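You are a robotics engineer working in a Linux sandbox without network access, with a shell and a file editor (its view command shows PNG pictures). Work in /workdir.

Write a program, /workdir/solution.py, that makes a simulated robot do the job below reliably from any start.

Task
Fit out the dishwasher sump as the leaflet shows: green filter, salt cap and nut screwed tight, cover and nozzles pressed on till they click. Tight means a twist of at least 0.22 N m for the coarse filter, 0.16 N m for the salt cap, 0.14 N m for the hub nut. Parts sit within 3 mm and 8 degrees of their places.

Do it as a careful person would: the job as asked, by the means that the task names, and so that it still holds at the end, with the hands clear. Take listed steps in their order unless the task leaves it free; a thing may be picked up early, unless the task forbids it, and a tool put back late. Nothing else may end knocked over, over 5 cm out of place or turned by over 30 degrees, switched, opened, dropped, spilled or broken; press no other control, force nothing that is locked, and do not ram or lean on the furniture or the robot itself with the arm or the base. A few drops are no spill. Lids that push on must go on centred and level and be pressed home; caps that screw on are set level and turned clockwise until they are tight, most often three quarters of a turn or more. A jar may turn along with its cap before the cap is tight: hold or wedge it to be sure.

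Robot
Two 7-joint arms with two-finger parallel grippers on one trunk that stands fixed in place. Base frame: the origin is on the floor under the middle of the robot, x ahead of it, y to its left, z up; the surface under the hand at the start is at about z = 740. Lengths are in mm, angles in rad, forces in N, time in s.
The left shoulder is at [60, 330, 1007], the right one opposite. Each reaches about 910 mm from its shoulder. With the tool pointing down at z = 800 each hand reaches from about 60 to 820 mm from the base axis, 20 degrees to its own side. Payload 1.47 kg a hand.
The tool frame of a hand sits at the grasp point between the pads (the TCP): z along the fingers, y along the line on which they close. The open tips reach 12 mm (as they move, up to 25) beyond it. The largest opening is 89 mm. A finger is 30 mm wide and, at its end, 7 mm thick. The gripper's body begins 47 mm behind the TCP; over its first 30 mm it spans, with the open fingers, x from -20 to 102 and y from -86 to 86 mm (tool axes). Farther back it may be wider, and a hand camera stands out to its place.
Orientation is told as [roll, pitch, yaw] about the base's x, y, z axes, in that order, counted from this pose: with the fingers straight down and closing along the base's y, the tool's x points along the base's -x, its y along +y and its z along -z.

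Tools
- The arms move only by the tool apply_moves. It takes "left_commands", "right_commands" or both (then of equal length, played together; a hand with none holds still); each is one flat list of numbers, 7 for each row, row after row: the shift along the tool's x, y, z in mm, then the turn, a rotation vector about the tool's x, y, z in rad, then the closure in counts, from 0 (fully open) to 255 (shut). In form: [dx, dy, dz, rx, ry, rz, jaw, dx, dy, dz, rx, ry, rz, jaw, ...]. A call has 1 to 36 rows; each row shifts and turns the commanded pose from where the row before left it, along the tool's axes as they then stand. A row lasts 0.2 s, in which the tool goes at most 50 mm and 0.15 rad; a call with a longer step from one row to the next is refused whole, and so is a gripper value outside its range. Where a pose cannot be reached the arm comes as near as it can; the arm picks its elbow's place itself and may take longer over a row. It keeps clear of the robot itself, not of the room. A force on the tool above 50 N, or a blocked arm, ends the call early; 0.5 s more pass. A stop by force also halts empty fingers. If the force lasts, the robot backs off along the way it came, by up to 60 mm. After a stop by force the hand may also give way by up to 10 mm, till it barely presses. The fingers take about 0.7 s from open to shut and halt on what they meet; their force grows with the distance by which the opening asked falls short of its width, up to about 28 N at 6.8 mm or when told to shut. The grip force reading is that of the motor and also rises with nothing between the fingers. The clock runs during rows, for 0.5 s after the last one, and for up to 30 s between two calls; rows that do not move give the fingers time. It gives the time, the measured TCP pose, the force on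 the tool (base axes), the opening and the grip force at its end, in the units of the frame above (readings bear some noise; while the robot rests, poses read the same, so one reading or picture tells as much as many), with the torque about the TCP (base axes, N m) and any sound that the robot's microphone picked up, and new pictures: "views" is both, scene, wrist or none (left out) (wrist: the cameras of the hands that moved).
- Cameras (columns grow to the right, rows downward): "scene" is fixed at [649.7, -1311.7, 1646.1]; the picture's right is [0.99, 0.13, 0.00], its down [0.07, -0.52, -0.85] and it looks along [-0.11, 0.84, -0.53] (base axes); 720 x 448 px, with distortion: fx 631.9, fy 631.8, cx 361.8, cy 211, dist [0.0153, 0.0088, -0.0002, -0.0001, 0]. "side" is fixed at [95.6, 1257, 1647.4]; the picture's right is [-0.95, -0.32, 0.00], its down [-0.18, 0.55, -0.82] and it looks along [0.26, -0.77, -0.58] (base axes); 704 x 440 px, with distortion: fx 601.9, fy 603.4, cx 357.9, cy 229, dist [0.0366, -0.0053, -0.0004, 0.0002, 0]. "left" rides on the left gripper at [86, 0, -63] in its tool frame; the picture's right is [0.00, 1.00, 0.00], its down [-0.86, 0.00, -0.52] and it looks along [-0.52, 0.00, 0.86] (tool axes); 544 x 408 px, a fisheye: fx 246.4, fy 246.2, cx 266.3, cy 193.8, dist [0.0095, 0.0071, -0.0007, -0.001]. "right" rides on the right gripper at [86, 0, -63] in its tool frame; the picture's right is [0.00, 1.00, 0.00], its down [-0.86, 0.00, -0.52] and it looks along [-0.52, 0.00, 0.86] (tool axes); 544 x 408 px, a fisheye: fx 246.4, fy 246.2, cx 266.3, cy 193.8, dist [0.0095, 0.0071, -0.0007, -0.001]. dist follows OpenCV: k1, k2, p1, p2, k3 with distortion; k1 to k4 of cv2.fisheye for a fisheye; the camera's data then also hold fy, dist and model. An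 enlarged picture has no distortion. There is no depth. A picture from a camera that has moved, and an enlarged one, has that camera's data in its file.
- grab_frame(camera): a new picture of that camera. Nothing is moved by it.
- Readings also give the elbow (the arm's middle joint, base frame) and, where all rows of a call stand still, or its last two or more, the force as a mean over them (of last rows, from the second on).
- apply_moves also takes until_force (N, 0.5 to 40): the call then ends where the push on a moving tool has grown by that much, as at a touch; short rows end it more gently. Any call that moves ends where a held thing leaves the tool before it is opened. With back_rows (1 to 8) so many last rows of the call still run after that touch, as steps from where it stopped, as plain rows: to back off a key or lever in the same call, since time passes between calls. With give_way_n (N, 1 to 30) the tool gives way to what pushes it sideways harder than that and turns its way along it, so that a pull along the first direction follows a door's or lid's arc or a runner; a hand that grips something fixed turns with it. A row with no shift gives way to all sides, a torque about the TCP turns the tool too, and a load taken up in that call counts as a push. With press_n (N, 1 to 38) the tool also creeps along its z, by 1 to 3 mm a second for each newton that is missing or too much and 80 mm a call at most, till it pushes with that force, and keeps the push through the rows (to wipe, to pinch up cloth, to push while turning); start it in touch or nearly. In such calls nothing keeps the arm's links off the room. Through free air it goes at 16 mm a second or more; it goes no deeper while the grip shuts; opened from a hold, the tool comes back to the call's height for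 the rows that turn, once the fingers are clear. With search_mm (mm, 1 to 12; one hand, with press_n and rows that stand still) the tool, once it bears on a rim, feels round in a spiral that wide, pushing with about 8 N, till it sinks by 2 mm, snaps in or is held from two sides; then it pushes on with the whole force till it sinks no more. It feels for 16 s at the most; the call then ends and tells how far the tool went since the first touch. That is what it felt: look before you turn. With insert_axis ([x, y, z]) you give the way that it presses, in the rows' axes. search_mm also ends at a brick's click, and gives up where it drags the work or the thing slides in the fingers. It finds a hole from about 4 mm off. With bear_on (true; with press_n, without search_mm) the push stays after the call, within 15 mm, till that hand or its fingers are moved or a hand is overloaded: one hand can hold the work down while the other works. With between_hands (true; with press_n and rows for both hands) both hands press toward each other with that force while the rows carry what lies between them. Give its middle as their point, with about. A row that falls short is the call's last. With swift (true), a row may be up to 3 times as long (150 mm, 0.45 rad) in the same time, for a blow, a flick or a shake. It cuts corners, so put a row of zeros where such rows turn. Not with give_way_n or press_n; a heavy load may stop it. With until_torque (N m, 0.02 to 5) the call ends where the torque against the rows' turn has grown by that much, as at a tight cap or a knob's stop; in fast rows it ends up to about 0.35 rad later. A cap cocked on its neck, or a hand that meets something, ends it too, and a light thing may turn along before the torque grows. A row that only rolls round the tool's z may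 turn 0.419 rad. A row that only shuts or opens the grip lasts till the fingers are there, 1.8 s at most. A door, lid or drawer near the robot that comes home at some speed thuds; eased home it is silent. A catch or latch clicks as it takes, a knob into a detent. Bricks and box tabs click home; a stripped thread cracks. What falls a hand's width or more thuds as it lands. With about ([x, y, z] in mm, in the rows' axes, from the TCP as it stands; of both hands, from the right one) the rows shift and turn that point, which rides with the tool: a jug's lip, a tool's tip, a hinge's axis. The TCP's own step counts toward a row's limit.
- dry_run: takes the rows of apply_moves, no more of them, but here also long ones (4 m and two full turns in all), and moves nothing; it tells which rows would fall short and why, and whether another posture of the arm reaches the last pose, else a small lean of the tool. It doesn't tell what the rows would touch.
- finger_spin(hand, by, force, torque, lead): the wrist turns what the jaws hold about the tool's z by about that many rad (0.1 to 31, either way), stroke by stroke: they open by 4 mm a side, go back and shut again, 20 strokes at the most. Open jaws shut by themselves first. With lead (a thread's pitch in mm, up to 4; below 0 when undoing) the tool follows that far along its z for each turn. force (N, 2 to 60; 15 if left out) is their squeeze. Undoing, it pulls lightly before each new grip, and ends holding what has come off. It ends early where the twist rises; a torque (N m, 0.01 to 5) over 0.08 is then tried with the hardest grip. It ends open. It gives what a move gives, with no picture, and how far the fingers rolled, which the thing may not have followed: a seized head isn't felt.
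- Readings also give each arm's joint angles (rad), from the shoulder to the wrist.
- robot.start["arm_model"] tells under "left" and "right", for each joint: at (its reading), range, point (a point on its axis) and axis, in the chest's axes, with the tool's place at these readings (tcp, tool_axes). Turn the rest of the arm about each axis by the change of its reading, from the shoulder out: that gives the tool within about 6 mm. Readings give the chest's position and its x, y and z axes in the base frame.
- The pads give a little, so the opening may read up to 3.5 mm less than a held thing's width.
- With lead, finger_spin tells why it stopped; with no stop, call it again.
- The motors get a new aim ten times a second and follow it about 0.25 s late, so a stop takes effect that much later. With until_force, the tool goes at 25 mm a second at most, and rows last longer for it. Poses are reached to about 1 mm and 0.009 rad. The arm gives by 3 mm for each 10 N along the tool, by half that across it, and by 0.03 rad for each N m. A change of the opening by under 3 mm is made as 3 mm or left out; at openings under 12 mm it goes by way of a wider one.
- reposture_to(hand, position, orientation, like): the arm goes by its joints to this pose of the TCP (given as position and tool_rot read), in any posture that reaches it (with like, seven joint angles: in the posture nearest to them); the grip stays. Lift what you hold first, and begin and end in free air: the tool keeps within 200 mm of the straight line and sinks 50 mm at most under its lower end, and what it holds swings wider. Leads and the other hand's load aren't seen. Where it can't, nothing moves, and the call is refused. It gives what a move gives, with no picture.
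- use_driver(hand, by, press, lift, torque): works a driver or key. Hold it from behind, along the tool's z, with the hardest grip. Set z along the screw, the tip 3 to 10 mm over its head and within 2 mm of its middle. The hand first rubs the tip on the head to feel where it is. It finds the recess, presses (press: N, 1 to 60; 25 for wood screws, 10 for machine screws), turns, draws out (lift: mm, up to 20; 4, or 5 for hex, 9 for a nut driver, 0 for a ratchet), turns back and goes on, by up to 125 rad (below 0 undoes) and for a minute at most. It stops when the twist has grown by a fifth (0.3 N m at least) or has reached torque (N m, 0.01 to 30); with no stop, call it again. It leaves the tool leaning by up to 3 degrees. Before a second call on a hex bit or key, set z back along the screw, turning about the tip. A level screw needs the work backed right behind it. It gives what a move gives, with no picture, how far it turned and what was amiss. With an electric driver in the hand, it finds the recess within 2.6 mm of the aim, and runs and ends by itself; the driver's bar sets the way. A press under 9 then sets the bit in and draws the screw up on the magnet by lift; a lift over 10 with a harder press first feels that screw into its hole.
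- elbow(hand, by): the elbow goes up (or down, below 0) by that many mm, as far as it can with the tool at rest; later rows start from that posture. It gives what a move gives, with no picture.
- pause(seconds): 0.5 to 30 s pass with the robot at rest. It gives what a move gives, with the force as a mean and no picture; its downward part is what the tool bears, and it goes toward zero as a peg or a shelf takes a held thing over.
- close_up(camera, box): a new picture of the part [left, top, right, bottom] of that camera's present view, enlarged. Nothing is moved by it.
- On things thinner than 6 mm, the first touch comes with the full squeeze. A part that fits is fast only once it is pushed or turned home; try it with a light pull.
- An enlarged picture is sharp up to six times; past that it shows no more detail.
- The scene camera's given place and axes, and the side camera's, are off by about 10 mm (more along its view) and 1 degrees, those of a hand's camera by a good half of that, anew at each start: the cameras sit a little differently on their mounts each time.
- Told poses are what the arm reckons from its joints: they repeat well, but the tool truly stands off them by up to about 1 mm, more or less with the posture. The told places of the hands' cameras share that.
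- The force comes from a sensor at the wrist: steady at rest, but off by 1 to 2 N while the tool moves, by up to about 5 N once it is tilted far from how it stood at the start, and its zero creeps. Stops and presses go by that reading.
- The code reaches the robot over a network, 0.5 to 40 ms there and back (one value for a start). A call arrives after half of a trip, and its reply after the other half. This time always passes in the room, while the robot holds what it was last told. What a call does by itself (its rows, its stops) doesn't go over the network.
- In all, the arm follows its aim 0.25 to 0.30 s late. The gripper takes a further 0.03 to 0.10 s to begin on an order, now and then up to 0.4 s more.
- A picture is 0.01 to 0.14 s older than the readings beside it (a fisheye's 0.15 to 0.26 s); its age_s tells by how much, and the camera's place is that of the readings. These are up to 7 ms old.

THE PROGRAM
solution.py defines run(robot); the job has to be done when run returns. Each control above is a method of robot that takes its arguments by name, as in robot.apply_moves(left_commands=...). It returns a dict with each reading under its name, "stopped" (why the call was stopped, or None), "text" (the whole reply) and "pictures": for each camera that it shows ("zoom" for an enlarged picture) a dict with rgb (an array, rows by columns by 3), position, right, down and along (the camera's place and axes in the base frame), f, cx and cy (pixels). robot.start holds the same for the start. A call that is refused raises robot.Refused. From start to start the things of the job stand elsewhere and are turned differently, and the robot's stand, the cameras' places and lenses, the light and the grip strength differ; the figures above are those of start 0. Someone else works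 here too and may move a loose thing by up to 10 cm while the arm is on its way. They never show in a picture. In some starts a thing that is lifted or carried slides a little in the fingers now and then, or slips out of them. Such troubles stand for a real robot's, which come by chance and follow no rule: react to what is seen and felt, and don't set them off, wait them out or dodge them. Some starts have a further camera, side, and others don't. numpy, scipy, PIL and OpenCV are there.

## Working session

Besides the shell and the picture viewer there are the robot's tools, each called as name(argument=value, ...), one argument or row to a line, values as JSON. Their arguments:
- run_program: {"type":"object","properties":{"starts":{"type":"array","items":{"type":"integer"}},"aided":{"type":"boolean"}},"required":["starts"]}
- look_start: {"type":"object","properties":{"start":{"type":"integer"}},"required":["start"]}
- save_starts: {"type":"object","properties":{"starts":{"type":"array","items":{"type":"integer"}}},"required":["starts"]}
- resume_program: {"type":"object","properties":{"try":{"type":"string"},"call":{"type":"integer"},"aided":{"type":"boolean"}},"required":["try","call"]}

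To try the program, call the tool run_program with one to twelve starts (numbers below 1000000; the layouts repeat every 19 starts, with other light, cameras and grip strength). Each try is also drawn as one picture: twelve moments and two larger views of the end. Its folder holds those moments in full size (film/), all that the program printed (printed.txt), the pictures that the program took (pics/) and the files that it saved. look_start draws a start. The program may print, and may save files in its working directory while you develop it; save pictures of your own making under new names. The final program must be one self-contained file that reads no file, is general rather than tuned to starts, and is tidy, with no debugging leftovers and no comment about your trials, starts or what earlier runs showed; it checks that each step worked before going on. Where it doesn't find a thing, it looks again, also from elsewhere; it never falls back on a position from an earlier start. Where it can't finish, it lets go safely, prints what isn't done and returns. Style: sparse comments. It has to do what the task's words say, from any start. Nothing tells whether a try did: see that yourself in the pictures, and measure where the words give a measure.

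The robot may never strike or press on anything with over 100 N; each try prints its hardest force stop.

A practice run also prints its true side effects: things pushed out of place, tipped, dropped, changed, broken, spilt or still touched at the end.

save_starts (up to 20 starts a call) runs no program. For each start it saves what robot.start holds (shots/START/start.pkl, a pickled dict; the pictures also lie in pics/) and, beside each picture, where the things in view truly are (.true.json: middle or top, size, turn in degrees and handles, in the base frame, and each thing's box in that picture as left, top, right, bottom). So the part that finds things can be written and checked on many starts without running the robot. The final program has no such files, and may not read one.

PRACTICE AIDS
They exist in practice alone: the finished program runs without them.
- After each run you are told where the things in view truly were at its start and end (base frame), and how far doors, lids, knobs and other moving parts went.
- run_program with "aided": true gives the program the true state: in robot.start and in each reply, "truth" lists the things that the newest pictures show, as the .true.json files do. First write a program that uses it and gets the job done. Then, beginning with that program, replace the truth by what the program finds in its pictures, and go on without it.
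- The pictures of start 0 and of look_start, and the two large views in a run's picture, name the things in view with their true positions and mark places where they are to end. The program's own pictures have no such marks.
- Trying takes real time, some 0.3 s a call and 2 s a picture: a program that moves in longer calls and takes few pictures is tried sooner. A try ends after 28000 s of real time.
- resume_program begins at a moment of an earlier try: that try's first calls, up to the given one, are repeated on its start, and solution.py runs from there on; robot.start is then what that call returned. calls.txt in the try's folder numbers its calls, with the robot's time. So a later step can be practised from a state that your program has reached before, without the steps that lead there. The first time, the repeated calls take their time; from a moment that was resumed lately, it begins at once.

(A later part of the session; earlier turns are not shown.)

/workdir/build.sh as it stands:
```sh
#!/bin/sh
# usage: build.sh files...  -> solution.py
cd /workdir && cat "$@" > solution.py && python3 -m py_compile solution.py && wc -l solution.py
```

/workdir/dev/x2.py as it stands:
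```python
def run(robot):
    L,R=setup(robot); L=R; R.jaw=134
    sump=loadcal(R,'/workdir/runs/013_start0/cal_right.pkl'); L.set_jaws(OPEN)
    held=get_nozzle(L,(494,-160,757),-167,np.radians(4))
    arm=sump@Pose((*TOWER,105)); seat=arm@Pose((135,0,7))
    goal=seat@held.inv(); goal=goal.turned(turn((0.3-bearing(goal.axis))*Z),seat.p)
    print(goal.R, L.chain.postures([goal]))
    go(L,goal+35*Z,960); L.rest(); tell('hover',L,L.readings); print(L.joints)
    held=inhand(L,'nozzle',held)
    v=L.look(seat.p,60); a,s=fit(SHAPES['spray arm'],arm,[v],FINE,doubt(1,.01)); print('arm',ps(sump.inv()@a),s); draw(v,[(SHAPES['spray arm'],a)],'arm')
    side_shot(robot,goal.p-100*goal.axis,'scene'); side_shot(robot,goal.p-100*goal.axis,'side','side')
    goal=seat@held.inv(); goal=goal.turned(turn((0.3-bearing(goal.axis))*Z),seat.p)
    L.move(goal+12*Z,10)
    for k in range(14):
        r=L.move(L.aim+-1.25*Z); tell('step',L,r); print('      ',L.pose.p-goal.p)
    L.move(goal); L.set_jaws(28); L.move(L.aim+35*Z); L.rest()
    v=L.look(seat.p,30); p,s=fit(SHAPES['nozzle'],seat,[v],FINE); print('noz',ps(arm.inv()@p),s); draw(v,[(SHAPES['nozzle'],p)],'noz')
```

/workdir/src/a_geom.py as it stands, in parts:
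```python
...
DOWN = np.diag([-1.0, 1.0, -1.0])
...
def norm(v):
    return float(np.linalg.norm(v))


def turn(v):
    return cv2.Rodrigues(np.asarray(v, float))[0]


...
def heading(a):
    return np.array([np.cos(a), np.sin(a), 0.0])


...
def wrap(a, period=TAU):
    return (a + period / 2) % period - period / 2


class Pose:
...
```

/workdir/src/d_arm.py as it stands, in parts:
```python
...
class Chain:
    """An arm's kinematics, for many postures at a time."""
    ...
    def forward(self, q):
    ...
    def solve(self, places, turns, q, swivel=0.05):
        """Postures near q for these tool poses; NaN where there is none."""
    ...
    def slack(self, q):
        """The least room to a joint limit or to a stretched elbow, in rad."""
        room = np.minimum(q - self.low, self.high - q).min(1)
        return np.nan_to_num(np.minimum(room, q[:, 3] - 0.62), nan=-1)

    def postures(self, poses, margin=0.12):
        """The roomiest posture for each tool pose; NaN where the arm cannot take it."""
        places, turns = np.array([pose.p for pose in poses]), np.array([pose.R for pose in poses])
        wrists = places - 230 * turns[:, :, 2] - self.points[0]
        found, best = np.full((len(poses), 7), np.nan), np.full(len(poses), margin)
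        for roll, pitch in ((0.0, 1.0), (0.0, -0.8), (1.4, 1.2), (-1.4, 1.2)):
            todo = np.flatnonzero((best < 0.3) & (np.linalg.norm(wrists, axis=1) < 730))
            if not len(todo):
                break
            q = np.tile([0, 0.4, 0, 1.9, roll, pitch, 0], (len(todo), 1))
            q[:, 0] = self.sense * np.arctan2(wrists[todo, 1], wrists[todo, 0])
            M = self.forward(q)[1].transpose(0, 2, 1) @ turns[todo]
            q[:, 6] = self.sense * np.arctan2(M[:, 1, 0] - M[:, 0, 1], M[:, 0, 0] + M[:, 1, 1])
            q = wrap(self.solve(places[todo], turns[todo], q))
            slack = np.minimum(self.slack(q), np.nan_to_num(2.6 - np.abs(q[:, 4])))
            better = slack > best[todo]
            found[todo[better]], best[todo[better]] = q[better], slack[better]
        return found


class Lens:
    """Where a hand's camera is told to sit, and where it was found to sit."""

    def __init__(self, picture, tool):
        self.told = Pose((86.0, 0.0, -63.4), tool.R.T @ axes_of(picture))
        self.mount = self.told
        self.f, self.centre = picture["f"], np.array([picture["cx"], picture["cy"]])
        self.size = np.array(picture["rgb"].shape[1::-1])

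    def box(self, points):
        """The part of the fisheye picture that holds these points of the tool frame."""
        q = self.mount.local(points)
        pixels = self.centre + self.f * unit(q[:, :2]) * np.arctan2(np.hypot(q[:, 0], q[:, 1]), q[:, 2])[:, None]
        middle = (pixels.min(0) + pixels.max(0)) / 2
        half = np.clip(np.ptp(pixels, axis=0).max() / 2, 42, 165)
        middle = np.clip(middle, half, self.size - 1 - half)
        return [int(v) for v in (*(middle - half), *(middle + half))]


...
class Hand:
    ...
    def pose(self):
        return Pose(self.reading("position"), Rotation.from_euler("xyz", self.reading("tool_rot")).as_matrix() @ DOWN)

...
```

```bash
cd /workdir && python3 - <<'E'
s=open('src/d_arm.py').read()
a=s.index('    def postures('); b=s.index('class Lens')
s=s[:a]+'''    def postures(self, poses, margin=0.12):
        """A roomy posture for each tool pose, with the elbow up if that will do; NaN where there is none."""
        places, turns = np.array([pose.p for pose in poses]), np.array([pose.R for pose in poses])
        wrists = places - 230 * turns[:, :, 2] - self.points[0]
        found, best = np.full((len(poses), 7), np.nan), np.full(len(poses), margin)
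        for swivel, roll in itertools.product((0.0, 0.5, -0.5, 1.0, -1.0), (0.0, 1.7, -1.7)):
            todo = np.flatnonzero((best < 0.3) & (np.linalg.norm(wrists, axis=1) < 730))
            if not len(todo):
                break
            q = np.tile([0, 0.6, swivel, 1.9, roll, 1.2, 0], (len(todo), 1))
            q[:, 0] = self.sense * np.arctan2(wrists[todo, 1], wrists[todo, 0]) - swivel
            M = self.forward(q)[1].transpose(0, 2, 1) @ turns[todo]
            q[:, 6] = self.sense * np.arctan2(M[:, 1, 0] - M[:, 0, 1], M[:, 0, 0] + M[:, 1, 1])
            q = wrap(self.solve(places[todo], turns[todo], q))
            slack = self.slack(q)
            better = slack > best[todo] + 0.1 * abs(swivel)
            found[todo[better]], best[todo[better]] = q[better], slack[better]
        return found


'''+s[b:]
s=s.replace('''        """The least room to a joint limit or to a stretched elbow, in rad."""
        room = np.minimum(q - self.low, self.high - q).min(1)
        return np.nan_to_num(np.minimum(room, q[:, 3] - 0.62), nan=-1)''','''        """The least room to a joint limit, a stretched elbow or a straight wrist, in rad."""
        room = np.minimum(q - self.low, self.high - q).min(1)
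        return np.nan_to_num(np.min([room, q[:, 3] - 0.62, q[:, 5]], 0), nan=-1)''')
open('src/d_arm.py','w').write(s)
E
cat > /tmp/t.py <<'E'
import pickle,time
exec(''.join(open('/workdir/src/'+f).read() for f in ('a_geom.py','b_parts.py','c_vision.py','d_arm.py')))
np.set_printoptions(precision=2,suppress=True,linewidth=200)
d=pickle.load(open('shots/0/start.pkl','rb'))
c=Chain(d['arm_model']['right'],Pose(d['chest position'],np.array(d['chest axes']).T))
def camd(q):
    p,R,P,A=c.forward(np.nan_to_num(q)); cam=p+R@[90,0,-72]; e,w=P[:,3],P[:,4]
    t=np.clip(((cam-e)*(w-e)).sum(1)/((w-e)**2).sum(1),0,1); return np.linalg.norm(cam-e-t[:,None]*(w-e),axis=1),P[:,3,2],P[:,4,2],P[:,4,0],P[:,4,1]
q1=np.array([[ 0.72,0.86,-0.,2.24,0.42,-1.47,-0.01]]); p,R,_,_=c.forward(q1); q1=c.solve(p+80*Z,R,q1); print(q1,camd(q1))
q0=c.postures([Pose((490,-144,960),turn(-1.35*Z)@DOWN)]); print(q0)
print(c.forward(q0+(q1-q0)*np.linspace(0,1,6)[:,None])[0])
for P in ((550,-30,878),(400,100,878),(700,200,878)):
    ps=[]
    for a in range(-60,170,30):
        z=heading(np.radians(a)); ps.append(Pose(P,np.c_[Z,np.cross(z,Z),z]@turn(-0.07*Y)))
    t=time.time(); q=c.postures(ps); print(np.c_[list(range(-60,170,30)),q,np.round(camd(q)).T],time.time()-t)
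E
./py /tmp/t.py
```

```text
[[ 0.73  0.59  0.    2.35  0.44 -1.33 -0.08]] (array([229.32]), array([1220.54]), array([899.72]), array([320.13]), array([-95.55]))
[[ 0.41  0.    0.    2.06  0.    1.08 -1.38]]
[[ 490.   -144.    960.  ]
 [ 548.05  -72.5   928.03]
 [ 587.53  -24.74  915.53]
 [ 606.05   -4.85  918.58]
 [ 599.05   -8.94  934.29]
 [ 561.8   -27.23  959.9 ]]
[[ -60.      0.98    1.     -0.      1.3    -1.2     1.86    2.37  182.   1121.    950.    383.    153.  ]
 [ -30.      0.98    0.65   -0.      1.94   -1.59    1.47    2.58  181.   1209.    960.    320.     56.  ]
 [   0.      0.35    0.47    0.5     2.34   -2.33    1.39    2.72  179.   1247.    964.    309.    -61.  ]
 [  30.       nan     nan     nan     nan     nan     nan     nan  241.   1300.   1642.     35.   -330.  ]
 [  60.      0.78    0.45   -0.5     2.37    2.4     1.37   -2.74  178.   1250.    965.    404.   -224.  ]
 [  90.      0.13    0.62    0.      1.98    1.64    1.44   -2.6   181.   1215.    960.    511.   -272.  ]
 [ 120.      0.11    0.96    0.      1.38    1.23    1.81   -2.39  183.   1133.    951.    626.   -266.  ]
 [ 150.       nan     nan     nan     nan     nan     nan     nan  241.   1300.   1642.     35.   -330.  ]] 0.11384081840515137
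[[ -60.      1.3     1.28   -0.      0.79   -1.06    2.19    2.27  167.   1040.    944.    228.    281.  ]
 [ -30.      1.36    0.8    -0.      1.66   -1.28    1.71    2.49  182.   1173.    956.    167.    181.  ]
 [   0.      1.33    0.51   -0.      2.18   -1.76    1.4     2.69  179.   1237.    964.    159.     67.  ]
 [  30.      0.08    0.59    1.      2.53   -2.7     1.48    2.59  181.   1234.    960.    211.    -55.  ]
 [  60.     -0.27    0.57    1.      2.52    2.77    1.05    2.81  178.   1239.    967.    301.   -121.  ]
 [  90.      1.03    0.46   -0.5     2.36    2.15    1.48   -2.72  179.   1249.    964.    369.   -141.  ]
 [ 120.      0.44    0.66    0.      1.92    1.46    1.56   -2.58  181.   1206.    959.    486.   -130.  ]
 [ 150.      0.47    1.02    0.      1.27    1.11    1.95   -2.39  176.   1116.    951.    584.    -66.  ]] 0.07122564315795898
[[ -60.       nan     nan     nan     nan     nan     nan     nan  241.   1300.   1642.     35.   -330.  ]
 [ -30.       nan     nan     nan     nan     nan     nan     nan  241.   1300.   1642.     35.   -330.  ]
 [   0.      0.87    1.17   -0.      1.     -1.95    0.96    2.27  189.   1073.    944.    457.    142.  ]
 [  30.      1.3     1.32   -1.      1.14   -2.63    0.36   -2.62  180.   1052.    961.    472.    112.  ]
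 [  60.      0.61    1.02    0.      1.22    2.45    0.72   -2.62  180.   1115.    961.    546.     10.  ]
 [  90.       nan     nan     nan     nan     nan     nan     nan  241.   1300.   1642.     35.   -330.  ]
 [ 120.       nan     nan     nan     nan     nan     nan     nan  241.   1300.   1642.     35.   -330.  ]
 [ 150.       nan     nan     nan     nan     nan     nan     nan  241.   1300.   1642.     35.   -330.  ]] 0.05707287788391113
```

```bash
cd /workdir && sed -i 's/(0.3-bearing/(-0.1-bearing/g' dev/x2.py && ./build.sh src/a_geom.py src/b_parts.py src/c_vision.py src/d_arm.py dev/x_lib.py dev/x_res.py dev/x2.py
```

```text
704 solution.py
```

resume_program(
  try="016_start0",
  call=450,
)

```text
start 0: the program crashed; ended at 607 s after 19 calls; force stops 0; side effects: sump jet is still touched; picture: runs/019_start0/film.png
truly, at the start (base frame, mm): dishwasher sump middle [515.0, 110.0, 805.0], turned -90.0 degrees; pump impeller middle [676.0, 383.0, 758.0], turned 147.0 degrees; check valve middle [649.0, 221.0, 754.0], turned 51.0 degrees; sieve plate middle [626.0, 493.0, 764.0], turned -82.0 degrees; fine filter middle [508.0, 548.0, 778.0], turned -13.0 degrees; bearing ring middle [524.0, -235.0, 757.0], turned -94.0 degrees; spare spray arm middle [539.0, -348.0, 756.0], turned 16.0 degrees; pump cover middle [529.0, 288.0, 757.0], turned 19.0 degrees; coarse filter middle [499.0, 429.0, 778.0], turned -89.0 degrees; salt cap middle [351.0, 430.0, 756.0], turned 144.0 degrees; hub nut middle [650.0, -142.0, 756.0], turned -112.0 degrees; orange nozzle middle [352.0, -96.0, 749.0], turned 29.0 degrees; teal nozzle middle [444.0, -60.0, 749.0], turned 103.0 degrees; teal nozzle middle [526.0, -45.0, 749.0], turned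 -3.0 degrees; teal nozzle middle [498.0, -159.0, 757.0], turned -150.0 degrees; teal nozzle middle [378.0, -37.0, 749.0], turned 153.0 degrees
truly, at the end (base frame, mm): dishwasher sump middle [516.0, 110.0, 805.0], turned -90.0 degrees; check valve middle [473.0, 19.0, 804.0], turned 50.0 degrees; sieve plate middle [503.0, 165.0, 809.0], turned -90.0 degrees; fine filter middle [503.0, 165.0, 784.0], turned -2.0 degrees; spare spray arm middle [576.0, 110.0, 853.0], turned -90.0 degrees; pump cover middle [473.0, 74.0, 813.0], turned 17.0 degrees; coarse filter middle [503.0, 165.0, 804.0], turned -79.0 degrees; salt cap middle [570.0, 28.0, 809.0], turned -86.0 degrees; hub nut middle [576.0, 110.0, 870.0], turned -102.0 degrees; orange nozzle middle [352.0, -96.0, 749.0], turned 29.0 degrees; teal nozzle middle [444.0, -60.0, 749.0], turned 103.0 degrees; teal nozzle middle [526.0, -45.0, 749.0], turned -3.0 degrees; teal nozzle middle [494.0, -160.0, 943.0], turned -167.0 degrees; teal nozzle middle [378.0, -37.0, 749.0], turned 153.0 degrees; orange nozzle middle [321.0, 30.0, 749.0], turned -35.0 degrees; nozzle board middle [513.0, -240.0, 749.0], turned -94.0 degrees
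nozzle at [ 496.75 -170.02  757.05] ax [-13.11  55.78] yaw 13.2 agree 0.77
   descend t 602.4 p [ 490.8 -144.6  774.9] F [-0.1 -0.4  0.1] T [ 0.06 -0.01 -0.02] w 30.4 | 
   closed t 603.5 p [ 490.8 -144.5  774.9] F [-0.3 -0.5  0.2] T [ 0.07 -0.04 -0.02] w 17.7 | 
   in hand [-13.82   0.26  17.49] moved [ 0.1   0.36 -1.39] [ 0.   -0.03  0.01] agree 0.77 w 17.7 F [-0.3 -0.3  0.1]
[[ 0.07 -0.1   0.99]
 [-0.   -1.   -0.1 ]
 [ 1.    0.   -0.07]] [[ 0.39  0.53  0.5   2.24 -2.22  1.45  2.66]]
Traceback (most recent call last):
  File "solution.py", line 695, in run
    go(L,goal+35*Z,960); L.rest(); tell('hover',L,L.readings); print(L.joints)
    ~~^^^^^^^^^^^^^^^^^
  File "solution.py", line 581, in go
    h.reposture(up,q)
    ~~~~~~~~~~~^^^^^^
  File "solution.py", line 543, in reposture
    return self.note(self.robot.reposture_to(hand=self.side, position=goal.p.tolist(),
                     ~~~~~~~~~~~~~~~~~~~~~~~^^^^^^^^^^^^^^^^^^^^^^^^^^^^^^^^^^^^^^^^^^
Refused: it found no way there; nothing moved
```

```bash
cd /workdir && ls -la . src dev runs && cat src/a_geom.py src/b_parts.py
```

```text
.:
total 84
drwxr-xr-x  9 agent agent  4096 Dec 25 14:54 .
drwxr-xr-x 22 root  root   4096 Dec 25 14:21 ..
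drwxr-xr-x  2 agent agent  4096 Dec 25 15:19 __pycache__
-rwxr-xr-x  1 agent agent   149 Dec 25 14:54 build.sh
drwxr-xr-x  2 agent agent  4096 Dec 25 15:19 dev
drwxr-xr-x  2 agent agent  4096 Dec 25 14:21 pics
-rwxr-xr-x  1 agent agent   116 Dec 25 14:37 py
drwxr-xr-x 20 agent agent  4096 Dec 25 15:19 runs
drwxr-xr-x 21 agent agent  4096 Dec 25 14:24 shots
-rw-r--r--  1 agent agent 33260 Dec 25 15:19 solution.py
drwxr-xr-x  2 agent agent  4096 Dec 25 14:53 src
drwxr-xr-x  3 agent agent  4096 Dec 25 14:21 start0

dev:
total 68
drwxr-xr-x 2 agent agent 4096 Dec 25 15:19 .
drwxr-xr-x 9 agent agent 4096 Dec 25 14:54 ..
-rw-r--r-- 1 agent agent 7366 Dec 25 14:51 a_geom_old.py
-rw-r--r-- 1 agent agent  601 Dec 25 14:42 fix0.pkl
-rw-r--r-- 1 agent agent 3648 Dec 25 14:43 g_parts.py
-rw-r--r-- 1 agent agent 1750 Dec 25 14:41 g_sump.py
-rw-r--r-- 1 agent agent 4829 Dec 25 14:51 geo.py
-rw-r--r-- 1 agent agent 3126 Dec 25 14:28 lib0.py
-rw-r--r-- 1 agent agent 5489 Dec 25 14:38 lib1.py
-rw-r--r-- 1 agent agent 1086 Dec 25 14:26 mont.py
-rw-r--r-- 1 agent agent 1851 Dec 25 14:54 x1.py
-rw-r--r-- 1 agent agent 1160 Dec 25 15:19 x2.py
-rw-r--r-- 1 agent agent 3963 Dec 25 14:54 x_lib.py
-rw-r--r-- 1 agent agent 2924 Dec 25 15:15 x_res.py

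runs:
total 80
drwxr-xr-x 20 agent agent 4096 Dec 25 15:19 .
drwxr-xr-x  9 agent agent 4096 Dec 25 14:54 ..
drwxr-xr-x  4 agent agent 4096 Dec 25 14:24 002_start0
drwxr-xr-x  4 agent agent 4096 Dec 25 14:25 003_start0
drwxr-xr-x  4 agent agent 4096 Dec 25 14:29 004_start0
drwxr-xr-x  4 agent agent 4096 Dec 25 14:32 005_start0
drwxr-xr-x  4 agent agent 4096 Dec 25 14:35 006_start0
drwxr-xr-x  4 agent agent 4096 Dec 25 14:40 007_start0
drwxr-xr-x  4 agent agent 4096 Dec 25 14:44 008_start0
drwxr-xr-x  4 agent agent 4096 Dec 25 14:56 009_start0
drwxr-xr-x  3 agent agent 4096 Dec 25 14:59 010_start0
drwxr-xr-x  3 agent agent 4096 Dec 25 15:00 011_start0
drwxr-xr-x  4 agent agent 4096 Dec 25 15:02 012_start0
drwxr-xr-x  4 agent agent 4096 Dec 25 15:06 013_start0
drwxr-xr-x  4 agent agent 4096 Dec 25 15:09 014_start0
drwxr-xr-x  4 agent agent 4096 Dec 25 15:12 015_start0
drwxr-xr-x  3 agent agent 4096 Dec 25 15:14 016_start0
drwxr-xr-x  4 agent agent 4096 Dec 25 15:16 017_start0
drwxr-xr-x  4 agent agent 4096 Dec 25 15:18 018_start0
drwxr-xr-x  4 agent agent 4096 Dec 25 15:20 019_start0

src:
total 40
drwxr-xr-x 2 agent agent 4096 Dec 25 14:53 .
drwxr-xr-x 9 agent agent 4096 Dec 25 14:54 ..
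-rw-r--r-- 1 agent agent 7431 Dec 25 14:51 a_geom.py
-rw-r--r-- 1 agent agent 2906 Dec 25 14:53 b_parts.py
-rw-r--r-- 1 agent agent 5672 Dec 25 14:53 c_vision.py
-rw-r--r-- 1 agent agent 9204 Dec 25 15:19 d_arm.py
import itertools

import cv2
import numpy as np
from scipy.spatial.transform import Rotation

X, Y, Z = np.eye(3)
DOWN = np.diag([-1.0, 1.0, -1.0])
TAU = 2 * np.pi


# ---------------------------------------------------------------- geometry

def unit(v):
    v = np.asarray(v, float)
    return v / (np.linalg.norm(v, axis=-1, keepdims=True) + 1e-12)


def norm(v):
    return float(np.linalg.norm(v))


def turn(v):
    return cv2.Rodrigues(np.asarray(v, float))[0]


def turn_of(R):
    return Rotation.from_matrix(R).as_rotvec()


def angle(a, b):
    return float(np.arccos(np.clip(unit(a) @ unit(b), -1, 1)))


def swing(a, b):
    """The shortest rotation that takes direction a to direction b."""
    axis = np.cross(a, b)
    if norm(axis) < 1e-9:
        axis = np.cross(a, X if abs(a[0]) < 0.9 else Y)
    return turn(unit(axis) * angle(a, b))


def heading(a):
    return np.array([np.cos(a), np.sin(a), 0.0])


def bearing(v):
    return float(np.arctan2(v[1], v[0]))


def wrap(a, period=TAU):
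    return (a + period / 2) % period - period / 2


class Pose:
    def __init__(self, p=(0, 0, 0), R=None):
        self.p = np.array(p, float)
        self.R = np.eye(3) if R is None else np.array(R, float)

    def __matmul__(self, other):
        return Pose(self(other.p), self.R @ other.R)

    def __call__(self, points):
        return np.asarray(points, float) @ self.R.T + self.p

    def __add__(self, shift):
        return Pose(self.p + shift, self.R)

    def local(self, points):
        return (np.asarray(points, float) - self.p) @ self.R

    def inv(self):
        return Pose(-self.R.T @ self.p, self.R.T)

    def turned(self, R, about):
        return Pose(about + R @ (self.p - about), R @ self.R)

    def spun(self, a):
        return Pose(self.p, self.R @ turn(a * Z))

    @property
    def axis(self):
        return self.R[:, 2]

    @property
    def yaw(self):
        return bearing(self.R[:, 0])


def segment(a, b, step):
    a, b = np.asarray(a, float), np.asarray(b, float)
    n = max(1, int(norm(b - a) / step + 0.37))
    return a + np.outer((np.arange(n) + 0.5) / n, b - a), np.tile(unit(b - a), (n, 1))


def circle(at, r, step):
    a = np.linspace(0, TAU, max(12, int(TAU * r / step)), endpoint=False)
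    ring = np.c_[np.cos(a), np.sin(a), 0 * a]
    return np.asarray(at, float) + r * ring, np.cross(Z, ring)


class Turned:
    """A solid of revolution, from its (radius, height) outline."""

    def __init__(self, outline, at=(0, 0, 0)):
        self.outline, self.at = np.array(outline, float), np.array(at, float)
        r, low, high = self.outline[:, 0].max(), self.outline[:, 1].min(), self.outline[:, 1].max()
        self.bounds = self.at + [[-r, -r, low], [r, r, high]]

    def first_hit(self, starts, rays):
        (r, z), (dr, dz) = self.outline.T, (np.roll(self.outline, -1, 0) - self.outline).T
        ox, oy, oz = (starts - self.at).T[..., None]
        ux, uy, uz = rays.T[..., None]
        m, n = dz * r + dr * (oz - z), dr * uz
        a = dz ** 2 * (ux ** 2 + uy ** 2) - n ** 2 + 1e-12
        b = dz ** 2 * (ox * ux + oy * uy) - m * n
        root = np.sqrt(np.maximum(b * b - a * (dz ** 2 * (ox ** 2 + oy ** 2) - m ** 2), 0))
        t = np.stack([(-b - root) / a, (-b + root) / a])
        across, up = np.hypot(ox + t * ux, oy + t * uy) - r, oz + t * uz - z
        share = (across * dr + up * dz) / (dr ** 2 + dz ** 2)
        real = (t > 0) & (share >= 0) & (share <= 1) & (np.abs(across * dz - up * dr) < 0.01)
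        return np.where(real, t, np.inf).min((0, 2))

    def creases(self, step):
        return [circle(self.at + z * Z, r, step) for r, z in self.outline if r > 0]

    def limbs(self, eye, step):
        e = eye - self.at
        found = []
        for (r1, z1), (r2, z2) in zip(self.outline, self.outline[1:]):
            if z2 - z1 < 1.5 or min(r1, r2) == 0:
                continue
            c = (r1 + (r2 - r1) / (z2 - z1) * (e[2] - z1)) / (np.hypot(e[0], e[1]) + 1e-9)
            for side in (-1, 1) if abs(c) < 0.97 else ():
                u = heading(bearing(e) + side * np.arccos(c))
                found.append(segment(self.at + r1 * u + z1 * Z, self.at + r2 * u + z2 * Z, step / 2))
        return found


class Slab:
    """A convex, anticlockwise polygon extruded along z; `posts` if its upright edges are sharp."""

    def __init__(self, outline, bottom, top, posts=True):
        self.outline, self.bottom, self.top, self.posts = np.array(outline, float), bottom, top, posts
        self.bounds = np.array([[*self.outline.min(0), bottom], [*self.outline.max(0), top]])
        corners = np.c_[self.outline, np.zeros(len(self.outline))]
        sides = unit(np.cross(np.roll(corners, -1, 0) - corners, Z))
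        self.normals = np.r_[sides, [Z, -Z]]
        self.offsets = np.r_[(sides * corners).sum(1), top, -bottom]

    def first_hit(self, starts, rays):
        slope = rays @ self.normals.T + 1e-12
        t = (self.offsets - starts @ self.normals.T) / slope
        enter, leave = np.where(slope < 0, t, 0).max(1), np.where(slope > 0, t, np.inf).min(1)
        return np.where(leave > enter, enter, np.inf)

    def creases(self, step):
        found = []
        for a, b in zip(self.outline, np.roll(self.outline, -1, 0)):
            found += [segment([*a, z], [*b, z], step) for z in (self.bottom, self.top)]
            if self.posts and self.top - self.bottom > 3:
                found.append(segment([*a, self.bottom], [*a, self.top], step))
        return found

    def limbs(self, eye, step):
        return []


def block(centre, size, bottom, top, yaw=0.0):
    corners = np.array([[-1, -1], [1, -1], [1, 1], [-1, 1]]) * np.array(size) / 2 + centre
    return Slab(corners @ turn(yaw * Z)[:2, :2].T, bottom, top)


class Shape:
    """A union of solids, with the edges that a camera sees of it; `rims` are (x, y, z, r) of holes."""

    def __init__(self, solids, rims=(), step=2.0):
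        self.solids, self.step = solids, step
        lines = [line for solid in solids for line in solid.creases(step)]
        lines += [circle(rim[:3], rim[3], step / 2) for rim in rims]
        self.points, self.tangents = (np.concatenate(part) for part in zip(*lines))
        self.centre = (self.points.min(0) + self.points.max(0)) / 2
        self.radius = float(np.linalg.norm(self.points - self.centre, axis=1).max())

    def first_hit(self, starts, rays):
        nearest = np.full(len(rays), np.inf)
        starts = np.broadcast_to(starts, rays.shape)
        for solid in self.solids:
            off = solid.bounds.mean(0) - starts
            miss = (off ** 2).sum(1) - np.maximum((off * rays).sum(1), 0) ** 2
            near = miss < ((solid.bounds[1] - solid.bounds[0]) ** 2).sum() / 4
            if near.any():
                nearest[near] = np.minimum(nearest[near], solid.first_hit(starts[near], rays[near]))
        return nearest

    def hides(self, points, eye):
        reach = np.linalg.norm(points - eye, axis=1)
        return self.first_hit(eye, (points - eye) / reach[:, None]) < reach - 0.4

    def edges(self, eye):
        lines = [(self.points, self.tangents)]
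        lines += [line for solid in self.solids for line in solid.limbs(eye, self.step)]
        points, tangents = (np.concatenate(part) for part in zip(*lines))
        seen = ~self.hides(points, eye) & (np.abs((unit(points - eye) * tangents).sum(1)) < 0.95)
        return points[seen], tangents[seen]


# ---------------------------------------------------------------- the parts, in mm from each one's underside

TABLE, BOARD, DECK = 740.0, 8.0, 60.0
WELL, DRAIN, PUMP, NECK, TOWER = (-55, -25), (92, -55), (36.5, -55), (82, 42), (0, 48)


def rounded(a, b, r):
    return [(sx * (a - r) + r * np.cos(t), sy * (b - r) + r * np.sin(t))
            for k, (sx, sy) in enumerate([(1, 1), (-1, 1), (-1, -1), (1, -1)])
            for t in np.linspace(k, k + 1, 5) * np.pi / 2]


def peg(r, height, bevel, at=(0, 0, 0), rise=None):
    return Turned([(0, 0), (r, 0), (r, height - (rise or bevel)), (r - bevel, height), (0, height)], at)


SUMP = Shape([Slab(rounded(124.6, 89.8, 20), DECK - 10, DECK, posts=False),
              Turned([(17.5, 0), (20, 0), (20, 8), (17.5, 8)], (*PUMP, DECK)),
              peg(2.5, 13, 0.7, (*PUMP, DECK)),
              Turned([(20.7, 0), (24.2, 0), (24.2, 15), (20.7, 15)], (*NECK, DECK)),
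              Turned([(0, 0), (20, 0), (16, 40), (9, 40), (9, 69.5), (7.5, 71), (0, 71)], (*TOWER, DECK)),
              peg(3, 8, 1.2, (-107, -62, DECK)), peg(3, 8, 1.2, (-3, 12, DECK))],
             [(*WELL, DECK, 28.1), (*DRAIN, DECK, 10.3)], step=3)

SHAPES = {
    "check valve": Shape([Turned([(0, 0), (8.6, 0), (10, 1.4), (10, 10), (13, 10), (13, 12), (6.5, 15),
                                  (6.5, 26.5), (5, 28), (0, 28)])], step=1.5),
    "impeller": Shape([Turned([(2.8, 0), (16, 0), (16, 2), (6, 2), (6, 19.4), (5.4, 20), (2.8, 20)])]
                      + [block((10.25, 0), (10.5, 2), 2, 12, k * TAU / 6) for k in range(6)], step=1.5),
    "pump cover": Shape([peg(23.4, 25, 1, rise=2.6)]),
    "salt cap": Shape([peg(28.5, 18, 1.5)]),
    "sieve plate": Shape([block((0, 0), (120, 92), 0, 1.8), block((44, 0), (3.4, 35.5), 1.8, 18),
                          block((-44, 0), (3.4, 35.5), 1.8, 18)],
                         [(0, 0, 1.8, 28.2), (52, 37, 1.8, 3.8), (-52, -37, 1.8, 3.8)], step=3),
    "fine filter": Shape([Turned([(24.3, 0), (27, 0), (27, 48), (31, 48), (31, 51), (27.5, 51), (27.5, 60),
                                  (24.3, 60)])], step=2.5),
    "coarse filter": Shape([Turned([(0, 0), (22.4, 0), (23.6, 1.2), (23.6, 41), (27.5, 41), (27.5, 44), (20, 44),
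                                    (20, 3), (0, 3)]), block((0, 0), (49, 8), 44, 60)], step=2.5),
    "bearing ring": Shape([Turned([(9.4, 0), (15.5, 0), (16, 0.5), (16, 4.5), (15.5, 5), (9.4, 5)])], step=1.5),
    "spray arm": Shape([Slab([(149, -11.5), (149, 11.5), (15, 22), (-15, 22), (-149, 11.5), (-149, -11.5),
                              (-15, -22), (15, -22)], 0, 16, posts=False)],
                       [(0, 0, 16, 9.35)] + [(x, 0, 16, 5.2) for x in (-135, -95, -55, 55, 95, 135)], step=3),
    "hub nut": Shape([peg(15, 16.3, 1, rise=3.2)], step=1.5),
    "nozzle": Shape([Turned([(0, 0), (3.8, 0), (5, 1.2), (5, 9), (9, 9), (9, 18), (6, 22), (0, 22)])], step=1.2),
}
```

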